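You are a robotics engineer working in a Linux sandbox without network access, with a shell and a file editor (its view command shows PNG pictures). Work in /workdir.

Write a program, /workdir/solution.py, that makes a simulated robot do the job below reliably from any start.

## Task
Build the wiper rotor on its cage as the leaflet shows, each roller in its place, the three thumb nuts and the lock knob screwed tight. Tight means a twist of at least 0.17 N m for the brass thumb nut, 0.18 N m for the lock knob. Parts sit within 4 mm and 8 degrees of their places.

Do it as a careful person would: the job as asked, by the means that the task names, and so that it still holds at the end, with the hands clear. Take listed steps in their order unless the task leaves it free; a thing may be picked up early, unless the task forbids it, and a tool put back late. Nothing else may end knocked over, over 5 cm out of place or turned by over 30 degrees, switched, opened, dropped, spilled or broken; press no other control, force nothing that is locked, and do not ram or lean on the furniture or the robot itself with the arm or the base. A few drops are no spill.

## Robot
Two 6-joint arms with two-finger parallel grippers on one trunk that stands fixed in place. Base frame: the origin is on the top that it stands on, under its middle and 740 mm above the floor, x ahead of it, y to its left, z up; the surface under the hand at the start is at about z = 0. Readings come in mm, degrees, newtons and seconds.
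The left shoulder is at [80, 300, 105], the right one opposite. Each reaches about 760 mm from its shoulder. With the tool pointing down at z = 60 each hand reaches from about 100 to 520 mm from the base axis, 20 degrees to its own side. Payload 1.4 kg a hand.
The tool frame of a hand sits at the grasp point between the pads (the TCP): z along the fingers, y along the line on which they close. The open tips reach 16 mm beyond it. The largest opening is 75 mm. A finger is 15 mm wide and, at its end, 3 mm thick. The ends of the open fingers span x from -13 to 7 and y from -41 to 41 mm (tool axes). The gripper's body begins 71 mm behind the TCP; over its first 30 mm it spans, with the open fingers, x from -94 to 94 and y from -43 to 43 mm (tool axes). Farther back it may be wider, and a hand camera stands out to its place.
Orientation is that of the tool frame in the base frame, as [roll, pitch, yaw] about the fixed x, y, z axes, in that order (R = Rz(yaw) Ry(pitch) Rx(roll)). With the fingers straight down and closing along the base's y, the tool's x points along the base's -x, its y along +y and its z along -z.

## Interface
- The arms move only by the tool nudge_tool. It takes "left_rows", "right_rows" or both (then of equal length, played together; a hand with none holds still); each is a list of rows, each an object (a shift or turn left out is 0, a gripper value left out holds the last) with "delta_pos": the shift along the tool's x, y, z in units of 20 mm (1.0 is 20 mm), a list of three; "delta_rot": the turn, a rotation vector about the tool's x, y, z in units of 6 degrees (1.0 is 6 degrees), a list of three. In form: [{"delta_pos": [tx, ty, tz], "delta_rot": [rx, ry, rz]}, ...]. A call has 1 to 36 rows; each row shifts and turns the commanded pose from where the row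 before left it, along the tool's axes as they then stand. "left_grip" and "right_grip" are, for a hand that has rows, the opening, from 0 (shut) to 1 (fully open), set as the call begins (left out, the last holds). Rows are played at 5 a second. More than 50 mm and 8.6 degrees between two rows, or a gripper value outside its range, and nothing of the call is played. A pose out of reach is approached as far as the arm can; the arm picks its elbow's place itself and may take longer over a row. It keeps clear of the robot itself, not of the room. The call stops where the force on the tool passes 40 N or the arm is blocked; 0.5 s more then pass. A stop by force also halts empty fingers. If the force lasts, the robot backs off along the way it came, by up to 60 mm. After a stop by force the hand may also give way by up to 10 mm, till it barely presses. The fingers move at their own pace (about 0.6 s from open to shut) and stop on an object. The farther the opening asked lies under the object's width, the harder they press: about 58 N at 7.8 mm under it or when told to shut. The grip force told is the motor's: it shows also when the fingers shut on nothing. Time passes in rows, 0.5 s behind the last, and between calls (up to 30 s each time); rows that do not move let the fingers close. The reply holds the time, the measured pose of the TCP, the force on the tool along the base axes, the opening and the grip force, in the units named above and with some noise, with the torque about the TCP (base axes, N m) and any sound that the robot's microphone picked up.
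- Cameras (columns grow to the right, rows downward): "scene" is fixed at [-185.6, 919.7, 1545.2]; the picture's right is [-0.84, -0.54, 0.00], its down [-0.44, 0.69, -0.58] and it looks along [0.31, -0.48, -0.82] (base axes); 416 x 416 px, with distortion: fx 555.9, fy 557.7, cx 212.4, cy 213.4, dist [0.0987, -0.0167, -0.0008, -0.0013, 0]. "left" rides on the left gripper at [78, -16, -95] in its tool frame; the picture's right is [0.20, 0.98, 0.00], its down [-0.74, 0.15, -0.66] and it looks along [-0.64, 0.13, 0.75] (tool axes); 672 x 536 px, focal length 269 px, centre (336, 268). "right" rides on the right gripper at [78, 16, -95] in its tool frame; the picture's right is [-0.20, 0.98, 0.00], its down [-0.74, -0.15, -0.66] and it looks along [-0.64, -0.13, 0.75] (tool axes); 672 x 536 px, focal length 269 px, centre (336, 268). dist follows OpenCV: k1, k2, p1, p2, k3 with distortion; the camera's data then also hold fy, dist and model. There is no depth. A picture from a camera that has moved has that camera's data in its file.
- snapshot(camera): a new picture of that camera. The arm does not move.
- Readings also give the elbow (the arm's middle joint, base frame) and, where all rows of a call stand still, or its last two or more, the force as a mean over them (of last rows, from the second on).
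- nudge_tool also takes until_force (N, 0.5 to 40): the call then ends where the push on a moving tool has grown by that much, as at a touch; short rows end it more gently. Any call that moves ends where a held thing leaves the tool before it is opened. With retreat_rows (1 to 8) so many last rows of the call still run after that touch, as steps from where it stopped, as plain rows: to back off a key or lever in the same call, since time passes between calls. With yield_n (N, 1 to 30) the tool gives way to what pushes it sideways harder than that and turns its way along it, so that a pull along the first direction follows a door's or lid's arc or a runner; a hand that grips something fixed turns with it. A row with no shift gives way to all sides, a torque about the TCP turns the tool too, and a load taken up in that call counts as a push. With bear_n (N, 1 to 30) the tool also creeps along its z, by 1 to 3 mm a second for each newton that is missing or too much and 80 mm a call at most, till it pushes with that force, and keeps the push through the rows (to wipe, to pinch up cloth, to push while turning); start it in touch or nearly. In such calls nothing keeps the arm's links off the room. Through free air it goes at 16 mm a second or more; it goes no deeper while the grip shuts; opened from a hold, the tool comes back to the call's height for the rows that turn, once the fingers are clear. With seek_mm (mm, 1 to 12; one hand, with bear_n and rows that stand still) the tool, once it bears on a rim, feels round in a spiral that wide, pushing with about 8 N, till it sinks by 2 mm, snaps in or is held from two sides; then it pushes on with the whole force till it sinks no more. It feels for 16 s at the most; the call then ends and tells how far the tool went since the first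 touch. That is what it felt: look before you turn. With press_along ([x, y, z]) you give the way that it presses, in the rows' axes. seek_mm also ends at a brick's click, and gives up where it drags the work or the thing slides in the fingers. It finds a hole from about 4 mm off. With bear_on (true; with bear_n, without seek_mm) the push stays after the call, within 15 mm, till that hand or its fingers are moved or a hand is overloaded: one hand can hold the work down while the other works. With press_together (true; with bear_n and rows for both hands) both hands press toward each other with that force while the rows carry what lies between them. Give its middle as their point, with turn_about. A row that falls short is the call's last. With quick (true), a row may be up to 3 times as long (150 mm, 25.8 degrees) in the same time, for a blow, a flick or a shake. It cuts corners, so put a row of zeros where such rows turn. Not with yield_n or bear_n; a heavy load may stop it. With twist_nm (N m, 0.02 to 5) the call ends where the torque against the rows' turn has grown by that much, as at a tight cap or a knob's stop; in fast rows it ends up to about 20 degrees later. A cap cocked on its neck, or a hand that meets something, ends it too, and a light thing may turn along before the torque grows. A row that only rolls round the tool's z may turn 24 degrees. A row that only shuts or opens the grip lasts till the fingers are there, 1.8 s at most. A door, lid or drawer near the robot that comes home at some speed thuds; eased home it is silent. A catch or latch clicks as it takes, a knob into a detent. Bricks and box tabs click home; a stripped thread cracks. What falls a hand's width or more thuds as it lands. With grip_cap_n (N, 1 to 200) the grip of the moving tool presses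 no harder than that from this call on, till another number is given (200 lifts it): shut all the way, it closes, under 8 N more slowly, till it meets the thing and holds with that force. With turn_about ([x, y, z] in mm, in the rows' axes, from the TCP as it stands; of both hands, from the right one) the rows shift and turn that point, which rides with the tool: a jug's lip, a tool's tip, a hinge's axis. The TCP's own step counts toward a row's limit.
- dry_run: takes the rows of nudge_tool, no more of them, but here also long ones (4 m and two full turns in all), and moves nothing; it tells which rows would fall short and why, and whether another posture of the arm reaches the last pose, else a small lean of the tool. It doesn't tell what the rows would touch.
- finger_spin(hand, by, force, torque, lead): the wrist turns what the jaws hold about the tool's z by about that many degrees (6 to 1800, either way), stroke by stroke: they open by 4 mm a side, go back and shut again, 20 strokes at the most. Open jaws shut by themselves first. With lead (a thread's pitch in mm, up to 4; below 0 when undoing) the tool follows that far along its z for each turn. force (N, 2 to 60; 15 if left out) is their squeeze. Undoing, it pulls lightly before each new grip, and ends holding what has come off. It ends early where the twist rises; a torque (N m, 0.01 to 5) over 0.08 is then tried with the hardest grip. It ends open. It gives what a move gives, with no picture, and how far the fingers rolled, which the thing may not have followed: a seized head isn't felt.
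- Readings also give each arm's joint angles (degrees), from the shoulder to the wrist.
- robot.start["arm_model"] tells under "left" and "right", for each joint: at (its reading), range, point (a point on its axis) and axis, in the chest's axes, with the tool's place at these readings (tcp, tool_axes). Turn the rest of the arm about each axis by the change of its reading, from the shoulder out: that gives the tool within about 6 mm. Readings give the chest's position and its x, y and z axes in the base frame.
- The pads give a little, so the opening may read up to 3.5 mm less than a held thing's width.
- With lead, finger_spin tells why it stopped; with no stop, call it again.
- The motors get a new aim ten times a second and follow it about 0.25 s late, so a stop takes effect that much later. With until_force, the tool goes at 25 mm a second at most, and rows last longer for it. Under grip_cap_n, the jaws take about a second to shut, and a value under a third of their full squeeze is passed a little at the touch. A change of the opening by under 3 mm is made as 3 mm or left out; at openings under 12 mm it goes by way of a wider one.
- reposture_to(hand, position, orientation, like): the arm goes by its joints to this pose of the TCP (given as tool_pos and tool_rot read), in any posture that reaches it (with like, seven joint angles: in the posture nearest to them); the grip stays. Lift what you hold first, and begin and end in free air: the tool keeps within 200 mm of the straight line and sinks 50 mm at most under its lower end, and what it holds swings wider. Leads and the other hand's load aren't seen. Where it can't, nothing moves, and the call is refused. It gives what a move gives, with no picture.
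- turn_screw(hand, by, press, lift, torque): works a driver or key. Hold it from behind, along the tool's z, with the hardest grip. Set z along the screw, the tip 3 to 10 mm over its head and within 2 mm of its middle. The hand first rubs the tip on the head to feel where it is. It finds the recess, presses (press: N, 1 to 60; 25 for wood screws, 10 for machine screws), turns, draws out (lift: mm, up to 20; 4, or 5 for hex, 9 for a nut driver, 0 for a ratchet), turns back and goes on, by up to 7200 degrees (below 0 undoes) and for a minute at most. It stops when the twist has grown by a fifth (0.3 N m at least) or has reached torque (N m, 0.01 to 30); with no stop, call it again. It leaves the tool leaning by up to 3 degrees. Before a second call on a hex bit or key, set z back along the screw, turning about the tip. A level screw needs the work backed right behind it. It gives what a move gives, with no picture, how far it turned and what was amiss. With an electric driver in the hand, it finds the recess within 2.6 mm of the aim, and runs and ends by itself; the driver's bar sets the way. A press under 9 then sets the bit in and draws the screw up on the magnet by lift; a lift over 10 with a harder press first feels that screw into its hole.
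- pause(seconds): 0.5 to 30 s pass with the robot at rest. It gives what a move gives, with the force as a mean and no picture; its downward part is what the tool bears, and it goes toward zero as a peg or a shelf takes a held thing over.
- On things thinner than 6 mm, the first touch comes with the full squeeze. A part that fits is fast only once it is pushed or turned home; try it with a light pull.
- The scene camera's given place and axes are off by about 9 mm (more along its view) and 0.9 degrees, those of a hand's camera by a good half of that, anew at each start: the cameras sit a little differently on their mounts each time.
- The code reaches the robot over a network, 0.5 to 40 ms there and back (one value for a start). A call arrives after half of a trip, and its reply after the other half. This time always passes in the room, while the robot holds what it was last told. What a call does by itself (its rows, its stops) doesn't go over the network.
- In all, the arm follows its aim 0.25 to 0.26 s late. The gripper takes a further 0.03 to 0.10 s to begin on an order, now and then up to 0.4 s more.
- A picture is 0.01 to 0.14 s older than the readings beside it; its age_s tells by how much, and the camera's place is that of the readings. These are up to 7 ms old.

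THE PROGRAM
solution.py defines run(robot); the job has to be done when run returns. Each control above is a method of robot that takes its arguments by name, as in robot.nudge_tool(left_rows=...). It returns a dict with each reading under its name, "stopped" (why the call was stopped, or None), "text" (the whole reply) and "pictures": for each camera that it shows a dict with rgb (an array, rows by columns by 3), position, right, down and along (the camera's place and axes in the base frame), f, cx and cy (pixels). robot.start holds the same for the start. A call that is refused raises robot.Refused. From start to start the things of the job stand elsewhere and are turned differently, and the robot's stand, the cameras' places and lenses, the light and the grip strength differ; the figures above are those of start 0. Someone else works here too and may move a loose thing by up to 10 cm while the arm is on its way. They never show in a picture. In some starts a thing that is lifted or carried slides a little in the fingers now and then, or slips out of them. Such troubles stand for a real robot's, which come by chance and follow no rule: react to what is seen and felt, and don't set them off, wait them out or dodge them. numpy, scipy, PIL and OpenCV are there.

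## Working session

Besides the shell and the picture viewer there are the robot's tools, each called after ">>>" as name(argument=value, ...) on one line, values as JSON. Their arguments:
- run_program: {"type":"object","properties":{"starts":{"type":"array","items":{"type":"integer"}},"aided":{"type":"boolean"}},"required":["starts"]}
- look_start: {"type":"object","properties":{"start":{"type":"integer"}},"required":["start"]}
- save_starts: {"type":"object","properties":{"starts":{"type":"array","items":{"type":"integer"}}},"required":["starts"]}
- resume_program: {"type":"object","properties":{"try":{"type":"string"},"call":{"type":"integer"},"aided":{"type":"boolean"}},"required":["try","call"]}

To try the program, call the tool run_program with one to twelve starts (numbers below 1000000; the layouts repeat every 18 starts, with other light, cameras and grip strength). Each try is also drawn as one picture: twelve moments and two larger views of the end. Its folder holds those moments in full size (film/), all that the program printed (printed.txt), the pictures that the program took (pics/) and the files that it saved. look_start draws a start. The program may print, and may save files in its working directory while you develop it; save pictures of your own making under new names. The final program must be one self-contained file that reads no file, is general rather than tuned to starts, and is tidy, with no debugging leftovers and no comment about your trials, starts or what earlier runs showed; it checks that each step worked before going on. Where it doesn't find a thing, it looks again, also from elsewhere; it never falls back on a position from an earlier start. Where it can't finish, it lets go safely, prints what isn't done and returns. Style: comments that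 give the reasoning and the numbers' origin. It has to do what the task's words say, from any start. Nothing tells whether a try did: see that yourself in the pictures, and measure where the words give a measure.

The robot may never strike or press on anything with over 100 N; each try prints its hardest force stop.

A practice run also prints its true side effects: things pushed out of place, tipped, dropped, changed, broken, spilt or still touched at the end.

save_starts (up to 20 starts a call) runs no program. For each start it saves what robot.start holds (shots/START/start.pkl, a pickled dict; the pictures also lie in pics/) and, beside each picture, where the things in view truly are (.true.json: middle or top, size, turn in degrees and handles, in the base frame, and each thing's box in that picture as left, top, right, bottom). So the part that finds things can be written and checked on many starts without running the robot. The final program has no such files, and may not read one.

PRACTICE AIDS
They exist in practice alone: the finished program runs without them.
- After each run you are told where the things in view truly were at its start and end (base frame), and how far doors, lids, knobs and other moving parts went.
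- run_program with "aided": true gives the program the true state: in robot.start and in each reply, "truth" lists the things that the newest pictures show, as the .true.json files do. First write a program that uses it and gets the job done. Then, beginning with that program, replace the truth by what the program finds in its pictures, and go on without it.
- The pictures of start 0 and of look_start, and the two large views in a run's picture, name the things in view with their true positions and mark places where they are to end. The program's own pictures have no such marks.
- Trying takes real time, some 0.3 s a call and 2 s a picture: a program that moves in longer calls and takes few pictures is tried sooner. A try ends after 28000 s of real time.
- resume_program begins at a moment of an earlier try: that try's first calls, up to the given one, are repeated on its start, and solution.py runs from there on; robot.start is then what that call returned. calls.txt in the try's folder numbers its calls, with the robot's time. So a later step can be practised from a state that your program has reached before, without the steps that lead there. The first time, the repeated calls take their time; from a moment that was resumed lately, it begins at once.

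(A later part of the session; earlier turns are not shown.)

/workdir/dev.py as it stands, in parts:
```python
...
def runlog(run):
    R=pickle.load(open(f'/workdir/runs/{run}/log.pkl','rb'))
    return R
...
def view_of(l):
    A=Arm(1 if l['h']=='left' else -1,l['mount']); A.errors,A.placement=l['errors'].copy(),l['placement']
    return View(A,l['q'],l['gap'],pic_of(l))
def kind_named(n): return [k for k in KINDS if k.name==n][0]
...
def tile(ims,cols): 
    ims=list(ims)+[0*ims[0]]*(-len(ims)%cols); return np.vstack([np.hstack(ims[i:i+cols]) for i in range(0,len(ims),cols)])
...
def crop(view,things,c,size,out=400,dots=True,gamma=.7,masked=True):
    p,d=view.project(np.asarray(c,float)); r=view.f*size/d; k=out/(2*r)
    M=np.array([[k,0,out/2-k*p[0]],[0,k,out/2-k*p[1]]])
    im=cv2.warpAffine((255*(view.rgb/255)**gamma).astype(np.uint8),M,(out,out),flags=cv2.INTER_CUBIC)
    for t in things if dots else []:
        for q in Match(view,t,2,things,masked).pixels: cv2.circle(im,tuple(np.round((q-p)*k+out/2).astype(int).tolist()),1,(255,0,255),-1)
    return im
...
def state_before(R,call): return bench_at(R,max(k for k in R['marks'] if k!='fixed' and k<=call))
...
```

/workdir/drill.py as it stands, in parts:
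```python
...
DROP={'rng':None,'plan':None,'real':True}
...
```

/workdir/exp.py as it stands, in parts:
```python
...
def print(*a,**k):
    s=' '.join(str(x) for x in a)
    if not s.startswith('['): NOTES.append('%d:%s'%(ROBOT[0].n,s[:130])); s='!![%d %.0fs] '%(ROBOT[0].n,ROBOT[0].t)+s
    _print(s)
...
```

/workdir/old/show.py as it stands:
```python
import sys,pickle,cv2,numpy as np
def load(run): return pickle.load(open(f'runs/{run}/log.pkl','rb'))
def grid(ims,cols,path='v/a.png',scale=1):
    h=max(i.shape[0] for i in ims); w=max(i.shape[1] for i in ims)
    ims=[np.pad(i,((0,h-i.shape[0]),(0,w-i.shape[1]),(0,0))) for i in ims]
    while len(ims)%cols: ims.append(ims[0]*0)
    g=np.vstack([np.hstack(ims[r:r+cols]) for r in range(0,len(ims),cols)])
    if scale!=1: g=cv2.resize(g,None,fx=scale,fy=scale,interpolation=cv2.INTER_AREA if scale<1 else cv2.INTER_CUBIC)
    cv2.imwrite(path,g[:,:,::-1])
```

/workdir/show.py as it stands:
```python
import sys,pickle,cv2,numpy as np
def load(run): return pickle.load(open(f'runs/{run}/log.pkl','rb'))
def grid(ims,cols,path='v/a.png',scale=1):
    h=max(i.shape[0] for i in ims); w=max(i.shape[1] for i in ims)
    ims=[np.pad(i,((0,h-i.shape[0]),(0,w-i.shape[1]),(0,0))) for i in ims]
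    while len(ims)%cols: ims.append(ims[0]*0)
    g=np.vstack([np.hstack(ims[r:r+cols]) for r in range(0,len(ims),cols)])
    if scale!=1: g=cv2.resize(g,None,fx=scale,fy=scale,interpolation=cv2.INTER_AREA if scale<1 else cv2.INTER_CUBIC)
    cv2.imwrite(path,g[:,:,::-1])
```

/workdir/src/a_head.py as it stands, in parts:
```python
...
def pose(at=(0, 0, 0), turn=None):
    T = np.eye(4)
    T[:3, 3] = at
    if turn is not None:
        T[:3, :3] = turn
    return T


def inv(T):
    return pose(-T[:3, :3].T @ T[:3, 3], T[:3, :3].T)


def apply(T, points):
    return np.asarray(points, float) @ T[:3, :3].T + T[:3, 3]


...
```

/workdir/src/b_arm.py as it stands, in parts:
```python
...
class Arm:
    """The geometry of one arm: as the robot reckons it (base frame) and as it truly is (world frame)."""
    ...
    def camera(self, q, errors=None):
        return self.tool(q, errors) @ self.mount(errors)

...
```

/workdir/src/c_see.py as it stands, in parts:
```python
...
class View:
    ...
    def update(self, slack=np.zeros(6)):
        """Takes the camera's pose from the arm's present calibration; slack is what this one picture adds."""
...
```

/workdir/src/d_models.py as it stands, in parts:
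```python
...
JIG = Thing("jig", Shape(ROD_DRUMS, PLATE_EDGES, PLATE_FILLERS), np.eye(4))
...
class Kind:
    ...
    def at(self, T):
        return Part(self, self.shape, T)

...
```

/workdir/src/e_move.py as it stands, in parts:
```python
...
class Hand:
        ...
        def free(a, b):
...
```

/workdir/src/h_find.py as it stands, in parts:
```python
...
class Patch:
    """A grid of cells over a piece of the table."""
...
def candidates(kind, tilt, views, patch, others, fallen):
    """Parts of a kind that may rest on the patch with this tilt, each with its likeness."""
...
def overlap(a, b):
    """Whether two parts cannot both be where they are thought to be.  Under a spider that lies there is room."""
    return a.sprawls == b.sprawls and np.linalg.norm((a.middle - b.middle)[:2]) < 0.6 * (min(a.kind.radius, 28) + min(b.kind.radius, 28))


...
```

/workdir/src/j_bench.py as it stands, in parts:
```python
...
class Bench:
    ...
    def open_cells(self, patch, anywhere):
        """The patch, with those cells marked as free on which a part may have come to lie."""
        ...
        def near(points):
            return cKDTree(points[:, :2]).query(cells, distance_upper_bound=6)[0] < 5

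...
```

View /workdir/runs/028_start54/film.png

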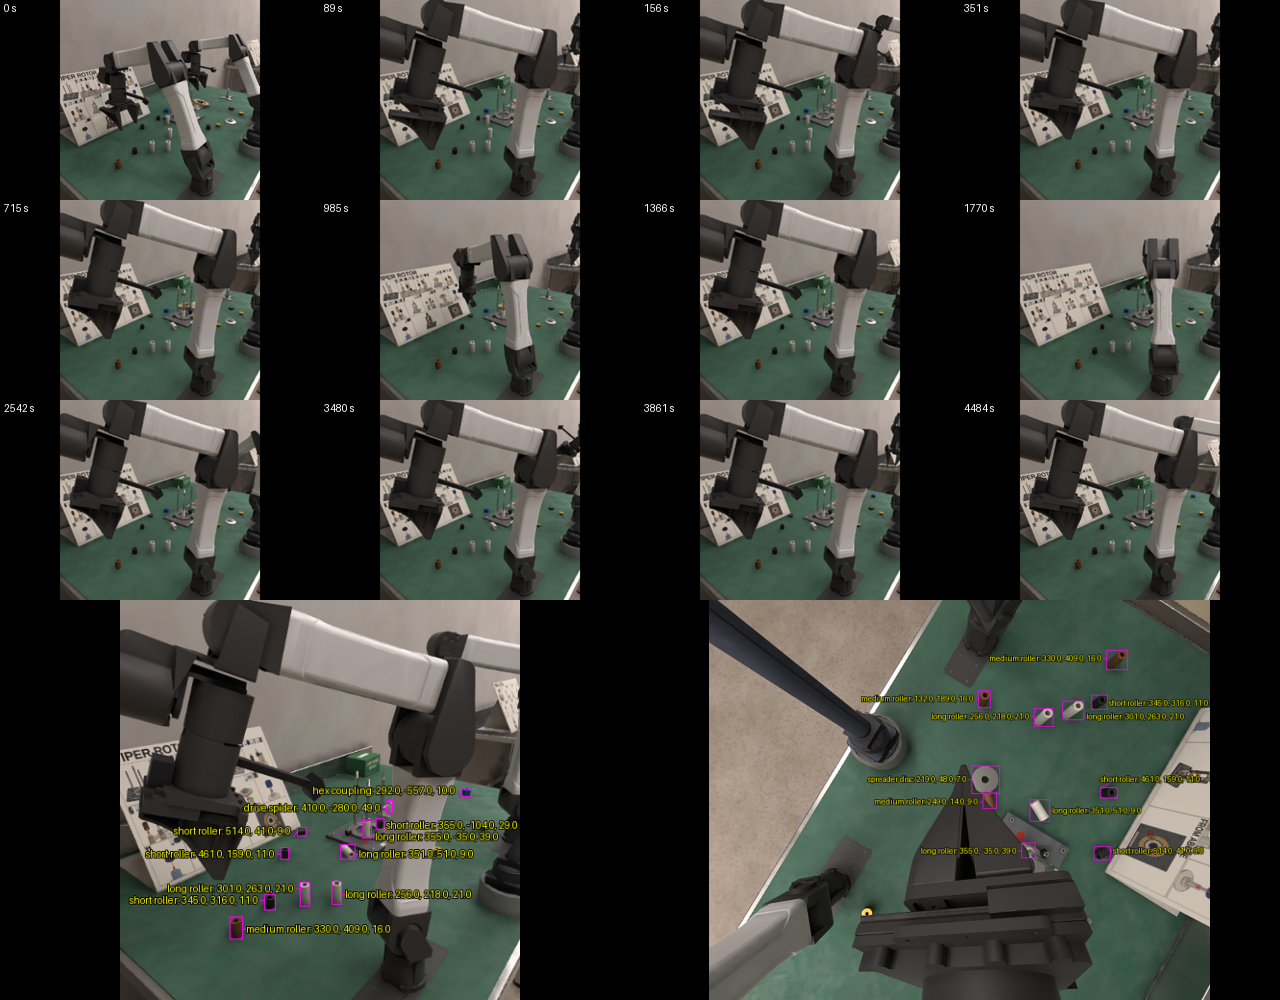

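```bash
cd /workdir && export OMP_NUM_THREADS=1 && grep -h -E '^!!.*(left the tool)' runs/02[1-7]*/printed.txt | grep -v TEST | head -2 | cut -c1-500; head -3 runs/027_start39/calls.txt | cut -c1-300; sed -n 296,298p runs/027_start39/calls.txt | cut -c1-400
cat > cases.py <<'EOF'
# the drill's searches: (run, first call, last call, kind) and what was true
from dev import *
import dev,re
dev.LOG_=lambda *a:None
def cases(run):
    out=[]; cur=None
    for line in open(f'runs/{run}/printed.txt').read().split('-----')[0].split('\n'):
        m=re.match(r'!!\[(\d+) \S+\] (?:Trouble with|While lowering) the (\w+ \w+).*(TEST DROP|left the tool|slipped|missed it|no longer)',line) 
        if m:
            if cur and cur['end'] is None: cur['end']=int(m[1]); cur['how']='?'
            cur=dict(run=run,call=int(m[1]),kind=kind_named(m[2]),why=m[3],end=None); out.append(cur); continue
        m=re.match(r'\[(\d+) \S+\] way \w+ \S+ \S+ (\S+) \[(.*?)\]',line)
        if m and cur and cur['end'] is None: cur.update(end=int(m[1]),how='found',tilt=float(m[2]),at=np.array(m[3].split(),float))
        m=re.match(r'!!\[(\d+) \S+\] .*not to be found',line)
        if m and cur and cur['end'] is None: cur.update(end=int(m[1]),how='LOST')
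    return [c for c in out if c['end']]
def true_of(R,c):
    L=[l for l in R['log'] if c['call']<l['call']<=c['end']]; B=[l for l in R['log'] if l['call']<=c['call']]
    old={tuple(t['centre']) for l in B[-60:]+B[:40] for t in l['truth'] or [] if c['kind'].name in t['name']}
    return {(tuple(t['centre']),t['tilt']) for l in L for t in l['truth'] or [] if c['kind'].name in t['name'] and (c['kind'].count==1 or tuple(t['centre']) not in old)}
if __name__=='__main__':
  for s in range(54,62):
    run=f'028_start{s}'; R=runlog(run)
    for c in cases(run):
        if c['why']=='TEST DROP' or c['how']=='LOST': print(s,c['call'],c['kind'].name[:8],c['why'][:6],c['how'],c['end']-c['call'],*([c['at'].round().astype(int).tolist(),round(c['tilt'])] if 'at' in c else []),'|',*[f'{[int(x) for x in a]}t{t:.0f}' for a,t in list(true_of(R,c))[:2]])
EOF
python3 cases.py
```

```text
!![407 1107s] Trouble with the drive spider on the rods: the right arm was stopped: stopped in row 6 (right hand): the held thing left the tool; the commanded pose is now the measured one
!![137 388s] Trouble with the medium roller in layer 2 of the green rod: the left arm was stopped: stopped in row 9 (left hand): the held thing left the tool; the commanded pose is now the measured one
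1 2.8 s nudge_tool
2 5.5 s nudge_tool
3 9.6 s nudge_tool
296 687.7 s nudge_tool
297 690.6 s nudge_tool
298 694.5 s nudge_tool
54 75 long rol TEST D found 11 [306, 131, 1] 0 | [351, 51, 9]t90
54 111 short ro TEST D LOST 44 | [514, 41, 9]t90
54 181 guide ri TEST D LOST 53 | [439, -190, 17]t15
54 411 drive sp TEST D LOST 47 | [410, -280, 49]t0
54 621 thumb nu TEST D found 16 [554, -333, 2] 0 | [569, -323, 7]t0
54 660 thumb nu TEST D found 16 [369, -432, 1] 0 | [388, -426, 7]t0 [188, -98, 7]t0
54 703 spreader TEST D found 13 [264, -140, 17] 153 | [274, -136, 18]t27
54 767 spreader TEST D LOST 57 | [219, 48, 7]t180
54 989 hex coup TEST D LOST 43 | [400, -412, 12]t90
54 1135 lock kno TEST D LOST 41 |
55 75 long rol TEST D found 16 [459, 209, 1] 0 | [442, 244, 9]t90
55 116 short ro TEST D found 11 [202, 8, 1] 0 | [393, 198, 11]t0
55 153 guide ri TEST D found 12 [244, 30, 6] 6 | [248, 32, 9]t174
55 189 drive sp TEST D LOST 47 | [396, -167, 19]t106
55 420 thumb nu TEST D found 17 [285, -421, 1] 0 |
55 460 thumb nu TEST D found 16 [479, -170, 1] 0 |
55 500 spreader TEST D found 13 [180, -70, 4] 180 | [184, -68, 7]t0
55 905 hex coup TEST D LOST 52 | [227, 76, 12]t90
55 1088 lock kno TEST D found 9 [241, -134, 2] 0 |
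55 1109 lock kno TEST D found 13 [322, -174, 16] 180 |
56 76 long rol TEST D found 15 [263, 153, 0] 0 | [534, 27, 9]t90
56 124 short ro TEST D found 52 [240, -41, 1] 0 | [559, -47, 9]t90
56 201 guide ri TEST D found 12 [388, -314, 9] 10 | [381, -314, 12]t10
56 236 drive sp TEST D found 10 [491, -421, 1] 0 | [492, -427, 37]t0
56 255 drive sp TEST D found 10 [442, -362, 33] 114 | [461, -336, 26]t114
56 289 drive sp missed LOST 49 | [456, -335, 26]t113
56 416 drive sp no lon LOST 40 | [449, -333, 26]t113
56 522 thumb nu TEST D found 8 [508, -28, 1] 0 |
56 554 thumb nu TEST D found 13 [349, -46, 1] 0 | [347, -47, 7]t0
56 592 spreader TEST D found 8 [358, -370, 10] 167 | [350, -370, 13]t13
56 629 spreader TEST D found 10 [426, -267, 11] 165 | [419, -270, 14]t16
56 681 hex coup TEST D found 10 [371, -246, 11] 0 | [366, -247, 20]t0
56 718 lock kno TEST D found 10 [275, -331, 1] 0 |
56 737 lock kno TEST D found 10 [307, -310, 1] 0 |
57 75 long rol TEST D found 15 [125, 8, 0] 0 | [546, 2, 9]t90
57 116 short ro TEST D found 16 [565, 67, 0] 0 | [504, 106, 9]t90
57 158 guide ri TEST D found 16 [369, -92, 12] 2 | [364, -82, 15]t1
57 200 drive sp TEST D found 40 [492, -260, 0] 0 | [499, -238, 37]t0
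57 249 drive sp TEST D found 14 [519, -175, 31] 113 | [529, -128, 12]t112
57 293 drive sp missed LOST 45 | [530, -129, 12]t112
57 410 drive sp missed LOST 50 | [531, -128, 12]t112
57 535 thumb nu TEST D found 13 [200, -255, 0] 0 | [256, -31, 7]t180
57 573 thumb nu TEST D found 16 [346, 322, 1] 0 | [327, 331, 7]t0
57 612 spreader TEST D found 13 [264, -65, 13] 163 | [258, -59, 14]t17
57 743 spreader TEST D LOST 60 | [143, 111, 7]t180
57 918 spreader no lon LOST 49 | [143, 111, 7]t180
57 977 hex coup TEST D found 40 [71, 23, 13] 90 | [64, 14, 12]t90
57 1109 lock kno TEST D found 38 [436, -270, 16] 180 |
57 1193 lock kno TEST D found 13 [302, -113, 17] 180 |
58 75 long rol TEST D found 11 [439, 100, 1] 0 | [435, 101, 21]t0
58 125 short ro TEST D found 11 [212, 65, 0] 0 | [310, -239, 11]t0
58 162 guide ri TEST D LOST 47 | [393, -223, 14]t12
58 392 drive sp TEST D found 14 [305, -270, 31] 112 | [268, -263, 25]t112
58 441 drive sp TEST D found 16 [363, -343, 31] 112 | [333, -327, 12]t112
58 508 thumb nu TEST D LOST 46 |
58 583 thumb nu TEST D LOST 58 |
58 793 spreader TEST D found 13 [280, -64, 11] 167 | [278, -63, 13]t13
58 1028 spreader TEST D found 15 [380, 152, 15] 179 | [377, 153, 7]t180
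58 1349 hex coup TEST D LOST 45 | [249, -431, 12]t90
58 1559 lock kno TEST D LOST 43 |
59 75 long rol TEST D found 15 [384, 279, 1] 0 | [291, -24, 9]t90
59 116 short ro TEST D found 18 [451, 545, -1] 0 | [498, 233, 9]t90
59 160 guide ri TEST D found 15 [359, -3, 13] 2 | [356, 12, 15]t1
59 199 drive sp TEST D found 14 [349, -32, 5] 7 | [331, -21, 41]t12
59 222 drive sp TEST D found 11 [305, 11, 36] 116 | [270, 32, 13]t116
59 292 thumb nu TEST D found 6 [288, 65, 1] 0 |
59 324 thumb nu TEST D found 10 [334, -301, 1] 0 |
59 362 spreader TEST D found 8 [283, 38, 15] 177 | [278, 50, 7]t178
59 502 spreader TEST D found 12 [361, 446, 4] 180 | [337, 459, 7]t0
59 618 hex coup TEST D found 8 [159, 156, 0] 0 | [149, 163, 10]t180
59 654 lock kno TEST D found 6 [259, 21, 2] 0 |
59 669 lock kno TEST D found 34 [118, 65, 17] 180 |
59 737 lock kno no lon LOST 39 |
60 75 long rol TEST D found 11 [283, -5, 0] 0 | [249, 72, 9]t90
60 111 short ro TEST D found 15 [87, 20, 0] 0 | [394, 146, 11]t0
60 155 guide ri TEST D found 16 [384, -219, 8] 9 | [369, -232, 12]t9
60 198 drive sp TEST D found 47 [451, -299, 32] 114 | [452, -283, 26]t113
60 253 drive sp missed LOST 45 | [445, -283, 26]t113
60 407 thumb nu TEST D found 16 [166, -28, 1] 0 | [481, -222, 7]t180
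60 446 thumb nu TEST D found 13 [277, -18, 1] 0 |
60 833 spreader TEST D found 16 [297, -527, 6] 179 | [270, -534, 7]t0
60 1189 hex coup no lon LOST 36 | [479, -152, 10]t0
60 1327 lock kno TEST D found 9 [268, 1, 17] 180 |
60 1418 lock kno TEST D found 9 [221, -159, 16] 90 |
61 75 long rol TEST D found 15 [388, 35, 0] 0 | [227, 69, 9]t90
61 120 short ro TEST D found 11 [313, 59, 0] 0 | [322, -185, 21]t0
61 157 guide ri TEST D LOST 45 | [376, -206, 18]t17
61 369 drive sp TEST D found 16 [260, -251, 1] 0 | [265, -258, 37]t0
61 394 drive sp TEST D found 16 [265, -215, 35] 116 | [302, -223, 15]t116
61 533 drive sp missed LOST 49 | [292, -203, 15]t116
61 654 thumb nu TEST D found 13 [484, -107, 0] 0 |
61 693 thumb nu TEST D found 41 [205, -463, 1] 0 |
61 757 spreader TEST D found 16 [397, -183, 14] 161 | [404, -180, 16]t20
61 775 spreader no lon LOST 51 | [404, -180, 16]t20
61 938 spreader TEST D LOST 84 | [371, -209, 16]t21
61 1188 hex coup TEST D LOST 53 | [273, -393, 12]t90
61 1393 lock kno TEST D found 7 [104, -459, 1] 0 |
61 1412 lock kno TEST D found 6 [243, -420, 1] 0 |
```

```bash
cd /workdir && export OMP_NUM_THREADS=1 && cat > lk.py <<'EOF'
from cases import *
_R={}
def RL(s):
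    if s not in _R: _R.clear(); _R[s]=runlog(f'028_start{s}')
    return _R[s]
def case(s,call):
    R=RL(s); c=[c for c in cases(f'028_start{s}') if c['call']==call][0]; b=state_before(R,call)
    b.mounted=[p for p in b.mounted if p.at[2]>-100]
    return R,c,b,[l for l in R['log'] if c['call']<l['call']<=c['end']]
def near_views(L,at,n=4):
    out=[]
    for l in L:
        A=Arm(1 if l['h']=='left' else -1,l['mount']); A.errors,A.placement=l['errors'],l['placement']; T=A.camera(l['q']); p=apply(inv(T),at)
        if p[2]>50 and abs(p[0]/p[2])<1.1 and -0.9<p[1]/p[2]<0.35: out.append((np.linalg.norm(p),l))
    return [view_of(l) for _,l in sorted(out,key=lambda p:p[0])[:n]]
def strip(s,call,at,size=70,n=3,out=260):
    R,c,b,L=case(s,call); w=apply(b.base,at); V=near_views(L,w,n)
    ims=[crop(v,[],w,size,out) for v in V]; ims+=[np.zeros((out,out,3),np.uint8)]*(n-len(ims))
    for im,v in zip(ims,V): cv2.putText(im,f'{s}/{call} d{np.linalg.norm(v.eye-w):.0f}',(3,14),0,.5,(255,255,0),1)
    return ims
EOF
cat > t1.py <<'EOF'
from lk import *
C=[(54,111,[514,41,9]),(54,181,[439,-190,17]),(54,411,[410,-280,30]),(54,767,[219,48,7]),(54,989,[400,-412,12]),(55,189,[396,-167,19]),(55,500,[184,-68,7]),(57,743,[143,111,7]),(58,162,[393,-223,14]),(61,157,[376,-206,18])]
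put(tile(sum([strip(*c,out=230) for c in C],[]),6))
EOF
python3 t1.py
```

```text
(no output)
```

View /workdir/v/a.png

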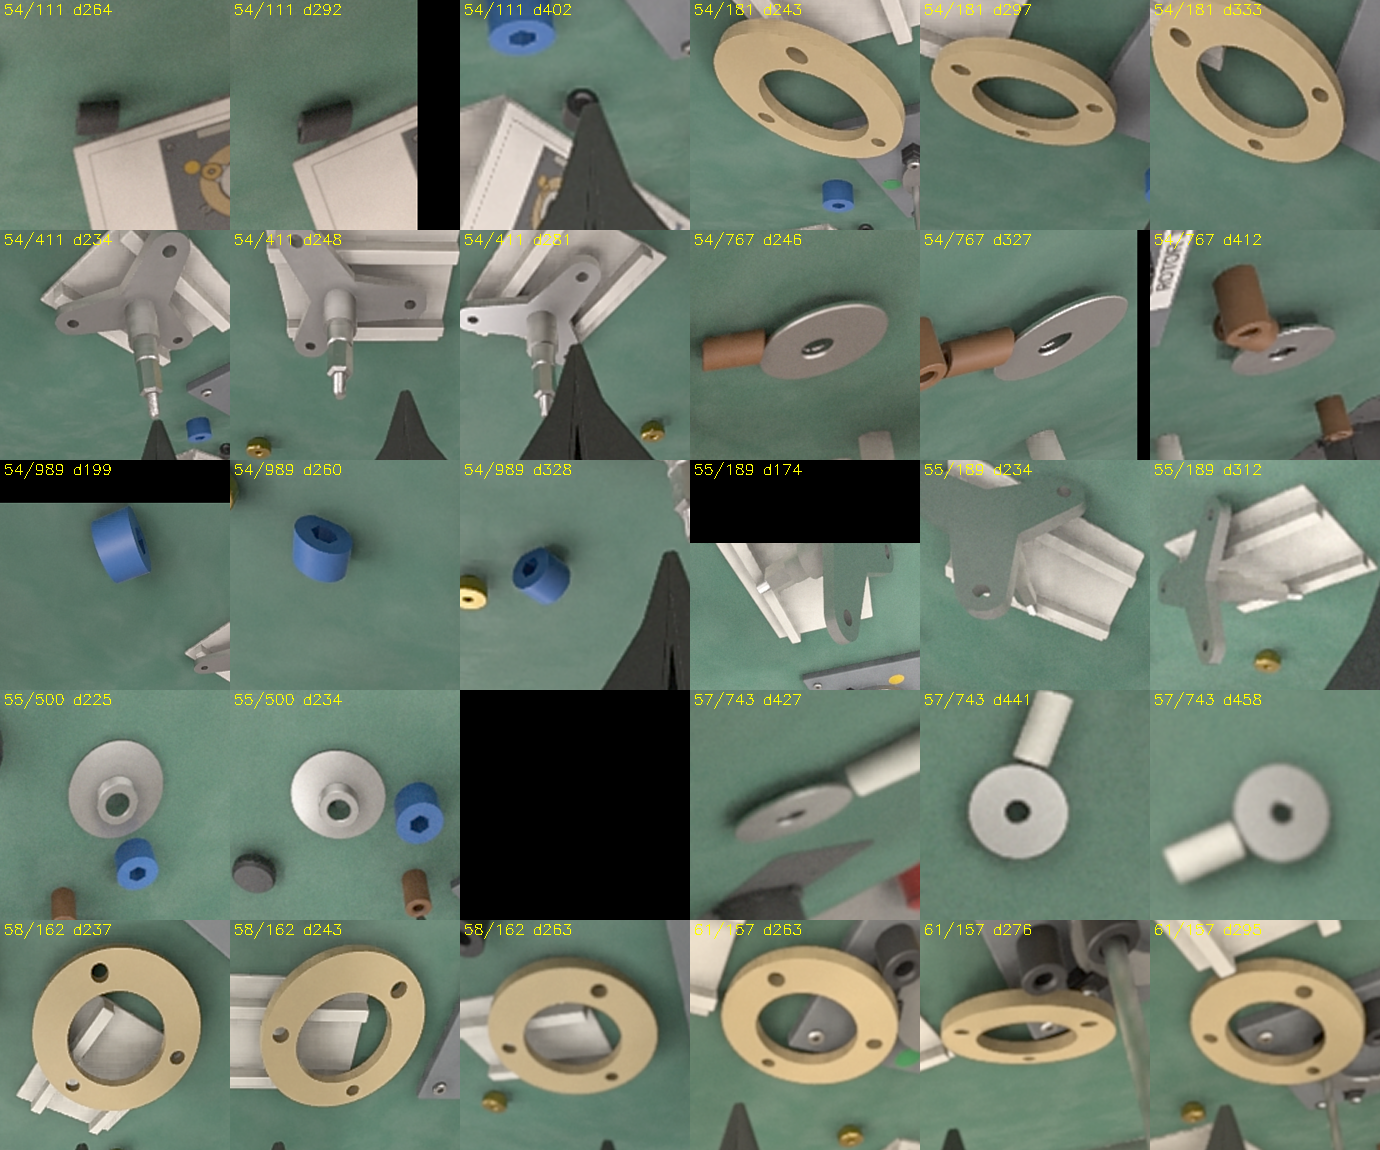

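```bash
cd /workdir && export OMP_NUM_THREADS=1 && cat > t1.py <<'EOF'
from lk import *
C=[(54,111,[514,41,9]),(54,181,[439,-190,17]),(54,411,[410,-280,30]),(54,767,[219,48,7]),(54,989,[400,-412,12]),(55,189,[396,-167,19]),(55,500,[184,-68,7]),(57,743,[143,111,7]),(58,162,[393,-223,14]),(61,157,[376,-206,18]),(58,1349,[249,-431,12]),(55,905,[227,76,12])]
for s,call,at in C[int(sys.argv[1])::2]:
    R,c,b,L=case(s,call); w=apply(b.base,at); kind=c['kind']; V=[view_of(l) for l in L[:10]]
    known=[p for p in b.loose+b.mounted if p.kind is not kind or kind.count>1]
    print('==',s,call,kind.name,'world',w.round(),'overlapping',[(p.kind.name,p.at.round()) for p in known if overlap(p,kind.at(pose(w)))])
    for anywhere in (0,1,2):
        P=Patch(w-150,w+150)
        if anywhere<2: b.open_cells(P,anywhere)
        out=[]
        for tilt in kind.tilts:
            out+=[(round(sc,2),tilt,round(p.tilt),(p.middle-w).round().astype(int).tolist()) for sc,p in candidates(kind,tilt,V,P,[JIG]+known,True) if np.linalg.norm((p.middle-w)[:2])<50]
        print('  ',anywhere,'free %.2f'%P.free[P.near(w,kind.size)].mean(),sorted(out)[::-1][:3])
EOF
(python3 t1.py 0 > v/f1.txt 2>&1 &); python3 t1.py 1 > v/f2.txt 2>&1; sleep 8; cat v/f1.txt v/f2.txt
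```

```text
== 54 111 short roller world [145. 120.   9.] overlapping []
   0 free 1.00 [(0.81, 90, 90, [-6, -9, 2]), (0.39, 0, 0, [-6, -9, 2])]
   1 free 1.00 [(0.81, 90, 90, [-6, -9, 2]), (0.39, 0, 0, [-6, -9, 2])]
   2 free 1.00 [(0.81, 90, 90, [-6, -9, 2]), (0.39, 0, 0, [-6, -9, 2])]
== 54 411 drive spider world [  49. -203.   30.] overlapping []
   0 free 0.22 []
   1 free 1.00 [(0.39, 112, 113, [-23, 3, -9]), (0.37, 112, 111, [-18, 11, -7]), (0.36, 112, 111, [-24, -3, -8])]
   2 free 1.00 [(0.39, 112, 113, [-23, 3, -9]), (0.37, 112, 111, [-18, 11, -7]), (0.28, 0, 1, [-1, -21, -10])]
== 54 989 hex coupling world [  42. -335.   12.] overlapping []
   0 free 1.00 [(0.42, 0, 0, [-16, -8, -1]), (0.38, 90, 90, [-18, -7, 2])]
   1 free 1.00 [(0.42, 0, 0, [-16, -8, -1]), (0.38, 90, 90, [-18, -7, 2])]
   2 free 1.00 [(0.42, 0, 0, [-16, -8, -1]), (0.38, 90, 90, [-18, -7, 2])]
== 55 500 spreader disc world [-187.  -96.    7.] overlapping []
   0 free 1.00 [(0.89, 180, 180, [-4, -2, -4]), (0.88, 0, 1, [-4, -2, -4])]
   1 free 1.00 [(0.89, 180, 180, [-4, -2, -4]), (0.88, 0, 1, [-4, -2, -4])]
   2 free 1.00 [(0.89, 180, 180, [-4, -2, -4]), (0.88, 0, 1, [-4, -2, -4])]
== 58 162 guide ring world [  17. -151.   14.] overlapping []
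   0 free 0.34 [(0.51, 0, 4, [2, -2, -3])]
   1 free 1.00 [(0.52, 0, 4, [2, -2, -3])]
   2 free 1.00 [(0.52, 0, 4, [2, -2, -3])]
== 58 1349 hex coupling world [-126. -360.   12.] overlapping []
   0 free 1.00 [(0.53, 0, 0, [0, -3, 0]), (0.51, 90, 90, [0, -1, 1])]
   1 free 1.00 [(0.53, 0, 0, [0, -3, 0]), (0.51, 90, 90, [0, -1, 1])]
   2 free 1.00 [(0.53, 0, 0, [0, -3, 0]), (0.51, 90, 90, [0, -1, 1])]
== 54 181 guide ring world [  76. -113.   17.] overlapping []
   0 free 0.85 [(0.45, 0, 10, [-13, -8, -2])]
   1 free 1.00 [(0.45, 0, 10, [-13, -8, -2])]
   2 free 1.00 [(0.45, 0, 10, [-13, -8, -2])]
== 54 767 spreader disc world [-150.  120.    7.] overlapping [('medium roller', array([-145.,  105.,    0.]))]
   0 free 1.00 [(0.68, 180, 178, [-7, -1, 6]), (0.37, 0, 1, [-2, 14, -5])]
   1 free 1.00 [(0.68, 180, 178, [-7, -1, 6]), (0.37, 0, 1, [-2, 14, -5]), (0.16, 0, 4, [-21, -13, -6])]
   2 free 1.00 [(0.68, 180, 178, [-7, -1, 6]), (0.37, 0, 1, [-2, 14, -5])]
== 55 189 drive spider world [  26. -194.   19.] overlapping []
   0 free 0.05 []
   1 free 1.00 [(0.84, 112, 106, [-15, -16, 11]), (0.46, 112, 111, [-13, -18, 9]), (0.45, 112, 110, [-13, -18, 9])]
   2 free 1.00 [(0.84, 112, 106, [-15, -16, 11]), (0.35, 112, 112, [5, 9, 9]), (0.33, 0, 1, [4, 24, 1])]
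== 57 743 spreader disc world [-244.   84.    7.] overlapping [('long roller', array([-241.,   67.,    0.]))]
   0 free 1.00 [(0.0, 180, 180, [6, 6, 5]), (0.0, 180, 180, [-27, -36, 5]), (0.0, 0, 0, [-6, 24, -6])]
   1 free 1.00 [(0.0, 180, 180, [6, 6, 5]), (0.0, 180, 180, [-27, -36, 5]), (0.0, 0, 0, [-6, 24, -6])]
   2 free 1.00 [(0.0, 180, 180, [6, 6, 5]), (0.0, 180, 180, [-27, -36, 5]), (0.0, 0, 0, [-6, 24, -6])]
== 61 157 guide ring world [ 57. -82.  18.] overlapping []
   0 free 1.00 [(0.4, 0, 9, [-7, -3, -3])]
   1 free 1.00 [(0.4, 0, 9, [-7, -3, -3])]
   2 free 1.00 [(0.4, 0, 9, [-7, -3, -3])]
== 55 905 hex coupling world [-145.   48.   12.] overlapping []
   0 free 1.00 [(0.45, 90, 90, [-6, -5, 3]), (0.39, 0, 0, [-7, -3, -1])]
   1 free 1.00 [(0.45, 90, 90, [-6, -5, 3]), (0.39, 0, 0, [-7, -3, -1])]
   2 free 1.00 [(0.45, 90, 90, [-6, -5, 3]), (0.39, 0, 0, [-7, -3, -1])]
```

```bash
cd /workdir && cat > ex.sh <<'EOF'
ex(){ awk -v a=$2 -v b=$3 '{s=$0; sub(/^!!/,"",s); if(match(s,/^\[[0-9]+/)){n=substr(s,2,RLENGTH-1)+0; if(n>=a&&n<=b)print}}' runs/${RUN:-028}_start$1/printed.txt | grep -v -e '] seen' -e SOUND | sed -E 's/ +/ /g; s/ [0-9]+s\]/]/; s/Trouble with the //' | cut -c1-${4:-170}; }
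EOF
. ex.sh; ex 56 265 290; echo; ex 57 262 295; echo; ex 58 405 500; echo; ex 59 232 275; echo; ex 60 244 255; echo; ex 61 408 440
```

```text
[265] way right -46 25.0 113.67 [ 442.32 -362.49 32.65] (array([365.41, 2.03, 32.95]), 111.97468789678722)
[267] pick fit drive spider 0.81 0.99 [ 0.73 0.59 0.17 -1. -0.26 0.47]
[270] shut 25.8 [0.11 0.69 4.19] [-0.71 0.32 1.71] None
!![272] drive spider on the rods: the fingers missed it
[282] way right -46 30.0 113.72 [ 440.61 -362.84 33.23] (array([260.92, -36.16, 32.18]), 112.02324625133099)
[284] pick fit drive spider 0.87 0.99 [ 0.6 -0.51 -0.21 -0.06 -0.35 -0.28]
[287] shut 26.6 [0.7 0.99 4.75] [ 0.36 -0.19 2.2 ] None
!![289] drive spider on the rods: the fingers missed it

[263] way right -46 30.0 112.51 [ 518.83 -174.66 31.21] (array([ 380.2 , -375.74, 30.23]), 112.00785732702043)
[265] pick fit drive spider 0.79 0.99 [ 0.43 0.01 -0.17 -0.31 0.36 0.15]
[268] shut 26.3 [1.78 1.54 2.14] [0.69 0.18 1.24] None
!![270] drive spider on the rods: the fingers missed it
[286] way right -46 30.0 112.34 [ 518.38 -174.59 31.34] (array([ 217.33, -406.47, 30.17]), 112.03854963218299)
[288] pick fit drive spider 0.82 0.99 [ 0.77 0.22 -0.2 -0.29 0.51 0.24]
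[291] shut 26.5 [0.22 0.61 6.66] [-0.51 -0.44 0.95] None
!![293] drive spider on the rods: the fingers missed it

[406] way right 5.85 50.0 112.15 [ 305.44 -270.38 30.75] (array([ 362.61, -424.2 , 12.88]), 25.150156119398797)
[408] pick fit drive spider 0.81 0.46 [ 0.13 -1.56 0.37 -0.19 0.23 -0.44]
[411] shut 16.5 [ 8.1 0.41 12.37] [-1.55 -0.02 3.4 ] None
[414] set down (np.float64(2.5315911210524984), np.float64(82.40165635362165)) [-0.9 -0.9 1.2]
[432] way right 5.83 30.37 0.38 [ 367.01 -423.49 0.91] None
[434] pick fit drive spider 0.91 0.99 [0.11 0.3 0.1 0. 0. 0.08]
[437] shut 17.1 [-0.19 0.7 -0.27] [0.19 0.05 0.52] None
!![441] drive spider: TEST DROP at [ 403. -290. 205.]
[457] way right 6.34 50.0 112.03 [ 362.99 -342.58 31.36] (array([ 432.26, -471.78, 12.9 ]), 25.228260437998312)
[459] pick fit drive spider 0.83 0.56 [ 0.38 0.44 -0.38 -0.12 0.01 -0.21]
[462] shut 16.8 [-0.68 1.01 2.46] [ 0. -0.57 0.34] None
[465] set down (np.float64(2.199320690175913), np.float64(81.75213027507102)) [0. 0.2 0.3]
[483] way right 6.38 30.57 0.57 [ 432.7 -469.04 1.38] None
[485] pick fit drive spider 0.91 0.99 [0.56 0. 0.14 0. 0. 0.06]
[488] shut 17.1 [-0.45 0.4 -0.41] [-0.43 0.13 -0.08] None
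[491] gauge 0.9 0.9 [ 0.22 0.02 0.23 0.05 0.34 -0.17] [ 0.12 -0.08 0.31 -0.14 0.18 0.04]
[493] lower -12.0 [ 0.47 -0.63 -10.64 -0.05 -0.07 -0.09] [ 0.2 -0.4 -0.5]
[494] lowest 1.58 0.0 [1.2 0.7 1.3]
[498] MARK the thumb nut on the green rod
[498] way right -10.19 36.0 0.0 [478.69 3.12 -0.05] None

[233] way left 4.62 55.0 116.09 [304.66 11.28 35.55] (array([261.5 , 560.37, 15.04]), 25.18649724463532)
[236] pick fit drive spider 0.94 0.48 [-0.46 -0.56 -0.14 0.29 0.19 0.04]
[239] shut 23.6 [ 2.95 -2.93 5.92] [ 0.18 -0.21 2.02] None
!![241] drive spider on the rods: the fingers missed it
[249] way left 5.62 55.0 116.06 [309.26 10.75 35.83] (array([261.5 , 560.37, 15.02]), 25.163059774774638)
[251] pick fit drive spider 0.9 0.49 [ 0.16 -0.42 -0.59 0.27 0.21 0.49]
[254] shut 17.0 [ 2.47 -1.29 3.06] [-0.28 0.37 0.86] None
[258] set down (np.float64(4.342350011839643), np.float64(85.72871719154766)) [-1.5 -1.9 1.1]
[268] way left 5.73 29.77 0.25 [258.82 558.19 0.68] None
[270] pick fit drive spider 0.84 0.99 [ 0.11 1.11 0.77 -0. -0. -0.16]
[273] shut 17.2 [-1.01 0.02 -0.61] [ 0.14 -0.18 0.92] None

[245] way right -46 15.0 113.59 [ 451.2 -299.36 32.4 ] (array([ 202.57, -546.36, 31.81]), 111.98833656948796)
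[248] pick fit drive spider 0.83 0.98 [ 0.04 0.14 0.45 -0.05 -0.02 0.18]
[251] shut 23.4 [0.37 0.36 2.81] [-0.09 -0.33 0.99] None
!![253] drive spider on the rods: the fingers missed it

[410] way right 6.26 25.0 116.23 [ 265.37 -214.95 35.03] (array([ 319.87, -494.01, 20.81]), 36.0341855451216)
[412] pick fit drive spider 0.73 0.48 [-2.24 0.39 0.1 0.5 0.43 -0.15]
[415] shut 27.2 [-2.03 4.5 18.16] [ 2.44 -2.63 10.32] None
!![417] drive spider on the rods: the fingers missed it
[433] way right 6.27 25.0 115.99 [ 262.34 -207.6 35.2 ] (array([ 319.88, -494.02, 20.85]), 35.98719571245831)
[435] pick fit drive spider 0.74 0.49 [-2.11 -0.23 -0.02 0.5 0.84 -0.32]
[438] shut 27.2 [-2.4 3.69 19.06] [ 1.91 -2.9 10.14] None
!![439] drive spider on the rods: the right arm was stopped: stopped in row 2 (right hand): the force on the tool passed its limit at 40 N (the readings are from after th
```

```bash
cd /workdir && . ex.sh; ex 58 1040 1345 | grep -v -e 'pick fit' -e gauge -e lower | sed -E 's/np.float64//g; s/array//; s/([0-9])\.[0-9]+/\1/g' | cut -c1-120; echo; ex 59 362 500 | grep -v -e 'pick fit' -e gauge -e lower | sed -E 's/np.float64//g; s/array//; s/([0-9])\.[0-9]+/\1/g' | cut -c1-120; echo;  ex 60 455 560 | sed -E 's/np.float64//g; s/array//; s/([0-9]\.[0-9])[0-9]+/\1/g' | cut -c1-140
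```

```text
[1043] way left -0 50 179 [380 152 14] (([229, -20, 51]), 71)
[1048] shut 53 [-0 -0 0] [-0 0 0] None
[1051] set down ((23), (77)) [ 0 -0 1]
[1066] way left 0 45 179 [208 -41 4] (([230, 40, 61]), 72)
[1072] shut 53 [ 1 -2 4] [-1 1 3] None
[1075] set down ((33), (87)) [-0 0 0]
[1088] way left 0 50 178 [245 65 15] (([190, -39, 41]), 72)
[1094] shut 54 [-0 0 -0 ] [0 0 0] None
[1097] set down ((19), (74)) [-0 4 7]
[1110] way left -0 45 179 [204 -20 4] (([229, 200, 61]), 72)
[1116] shut 53 [-0 -0 3] [-0 2 3] None
[1120] set down ((32), (87)) [-0 -0 -0]
[1135] way left 0 50 178 [228 229 15] (([210, 20, 61]), 72)
[1144] shut 54 [ 0 0 -0] [-0 0 0 ] None
[1148] set down ((36), (90)) [ 0 -0 -0]
[1161] way left 0 45 179 [224 44 4] (([229, -59, 61]), 72)
[1167] shut 53 [ 1 -2 3] [-0 1 3] None
[1171] set down ((33), (87)) [0 0 0]
[1186] way left 0 50 178 [198 -55 15] (([209, 40, 61]), 72)
[1195] shut 54 [-0 0 1] [-0 0 1] None
!![1197] spreader disc on the shaft: the left arm would come too near the robot's body
[1200] set down ((22), (76)) [-1 1 2]
[1218] way left -0 45 179 [263 440 4] (([229, -20, 61]), 72)
[1224] shut 53 [1 0 4] [-2 -1 4] None
[1229] set down ((33), (88)) [ 0 -1 -1]
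[1244] way left -0 50 178 [195 -25 15] (([229, 200, 51]), 72)
[1250] shut 54 [-0 0 -0] [0 0 1] None
[1253] set down ((21), (76)) [ 0 -1. 0]
[1270] way left 0 45 179 [231 222 5] (([229, -20, 61]), 71)
[1278] shut 53 [ 0 -0 3] [-2 1 5] None
[1282] set down ((33), (88)) [ 0 1 -0]
[1297] way left -0 50 178 [202 -28 15] (([229, 200, 51]), 72)
[1303] shut 53 [-1 1 -0] [0 0 0] None
[1306] set down ((22), (76)) [ 0 -0 -0]
[1323] way right -0 29 0 [223 228 2] None
[1328] shut 22 [-0 -1 1] [0 0 0] None
[1336] lowest 1 0 [0 0 2. ]
[1340] MARK the hex coupling on the shaft
[1340] way right -3 30 0 [ 211 -147 0] None
[1345] shut 23 [ 0 -0 -0] [0 0 0] None

!![362] spreader disc: TEST DROP at [339. 84. 280.]
[370] way left 0 50 177 [283 38 15] (([289, 540, 51]), 71)
!![372] spreader disc on the shaft: the left arm cannot reach far enough
[372] way left 0 50 177 [282 37 14] (([289, 540, 51]), 71)
!![374] spreader disc on the shaft: the left arm cannot reach far enough
[374] way left 0 50 177 [283 37 14] (([289, 540, 51]), 72)
[378] shut 69 [ 2 -0 12] [ 0. 1 -0] left hand out of reach, approached as far as the arm can: row 5 (row 5: joint 6 at i
!![380] spreader disc on the shaft: the fingers missed it
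[388] way left 0 50 178 [284 37 14] (([289, 540, 51]), 72)
[393] shut 54 [ 0 1 -0] [-0 -0 0] None
[397] set down ((23), (77)) [-1 -2 4]
[407] way left 0 45 179 [267 539 3] (([369 , 480, 61]), 71)
[412] shut 53 [0 1 3] [-0 -1 4] None
[415] set down ((31), (86)) [-0 -0 0]
[425] way left 0 50 178 [346 493 14] (([229, 560, 41]), 72)
[430] shut 54 [ 0 -1 -0] [-0 -0 0] None
[433] set down ((19), (74)) [-1 -0 2]
[443] way left 0 45 179 [207 560 3] (([349 , 520, 61]), 72)
[448] shut 53 [-0 1 3] [-0 -1 2 ] None
[451] set down ((31), (86)) [-0 -0 -0]
[461] way left -0 50 178 [327 533 14] (([189, 560, 41]), 72)
[466] shut 53 [-0 -1 -0] [-0 -0 0] None
[469] set down ((18), (73)) [-1 -0 2]
[480] way left 0 45 179 [168 563 2] (([309, 540, 61]), 71)
!![484] spreader disc on the shaft: it is no longer where it was
[493] way left -0 30 0 [169 563 0] None
[498] shut 22 [-0 -0 0] [-0 -0 1] None

[459] way left 3.1 30.0 0.0 [276.7 -18.1 0.6] None
[461] pick fit thumb nut 0.8 0.9 [ 1.1 1.0 -0.2 0. -0. 0. ]
[464] shut 20.8 [-0.3 -0.0 0.3] [ 0.1 -0.1 1.1] None
[467] set down ((0.3), (14.3)) [-1.2 1.8 5.4]
[473] MARK the spreader disc on the shaft
[473] way right 0.0 30.0 0.0 [ 259.7 -450.4 1.0] None
[478] pick fit spreader disc 0.9 0.9 [ 0.7 -1.0 1.3 0. 0. 0. ]
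[482] shut 22.8 [-0.7 0.2 1.2] [ 0. -0.1 0.6] None
!![483] spreader disc on the shaft: it sits badly in the hand
[486] set down ((2.5), (15.7)) [-0.5 2.4 6.5]
[504] way right 1.3 45.0 179.0 [ 230.3 -557.1 6.1] (([ 369.2 , -400.5, 61.8]), 72.0)
[508] pick fit spreader disc 0.7 0.8 [-0.5 -0.8 0.1 0. -0. 3.0]
[512] shut 53.8 [ 2.9 -2.6 4.8] [-1.5 0.5 3.8] None
[515] set down ((36.4), (90.8)) [-4.3 1.5 6.5]
[533] way right 1.1 50.0 178.2 [ 342.5 -416.5 15.9] (([ 229.1 , -560.3, 51.8]), 71.9)
[535] pick fit spreader disc 0.6 0.8 [ 2.2 -1.0 -0.3 0. -0. 3.9]
[538] shut 54.1 [-0.3 0.1 0.5] [ 0.0 -0.0 0.4] None
[541] set down ((25.8), (80.1)) [0.1 2.1 3.6]
[559] way right 1.3 45.0 179.1 [ 206.7 -568.5 6.3 ] (([ 369.2 , -400.5, 61.8]), 71.9)
```

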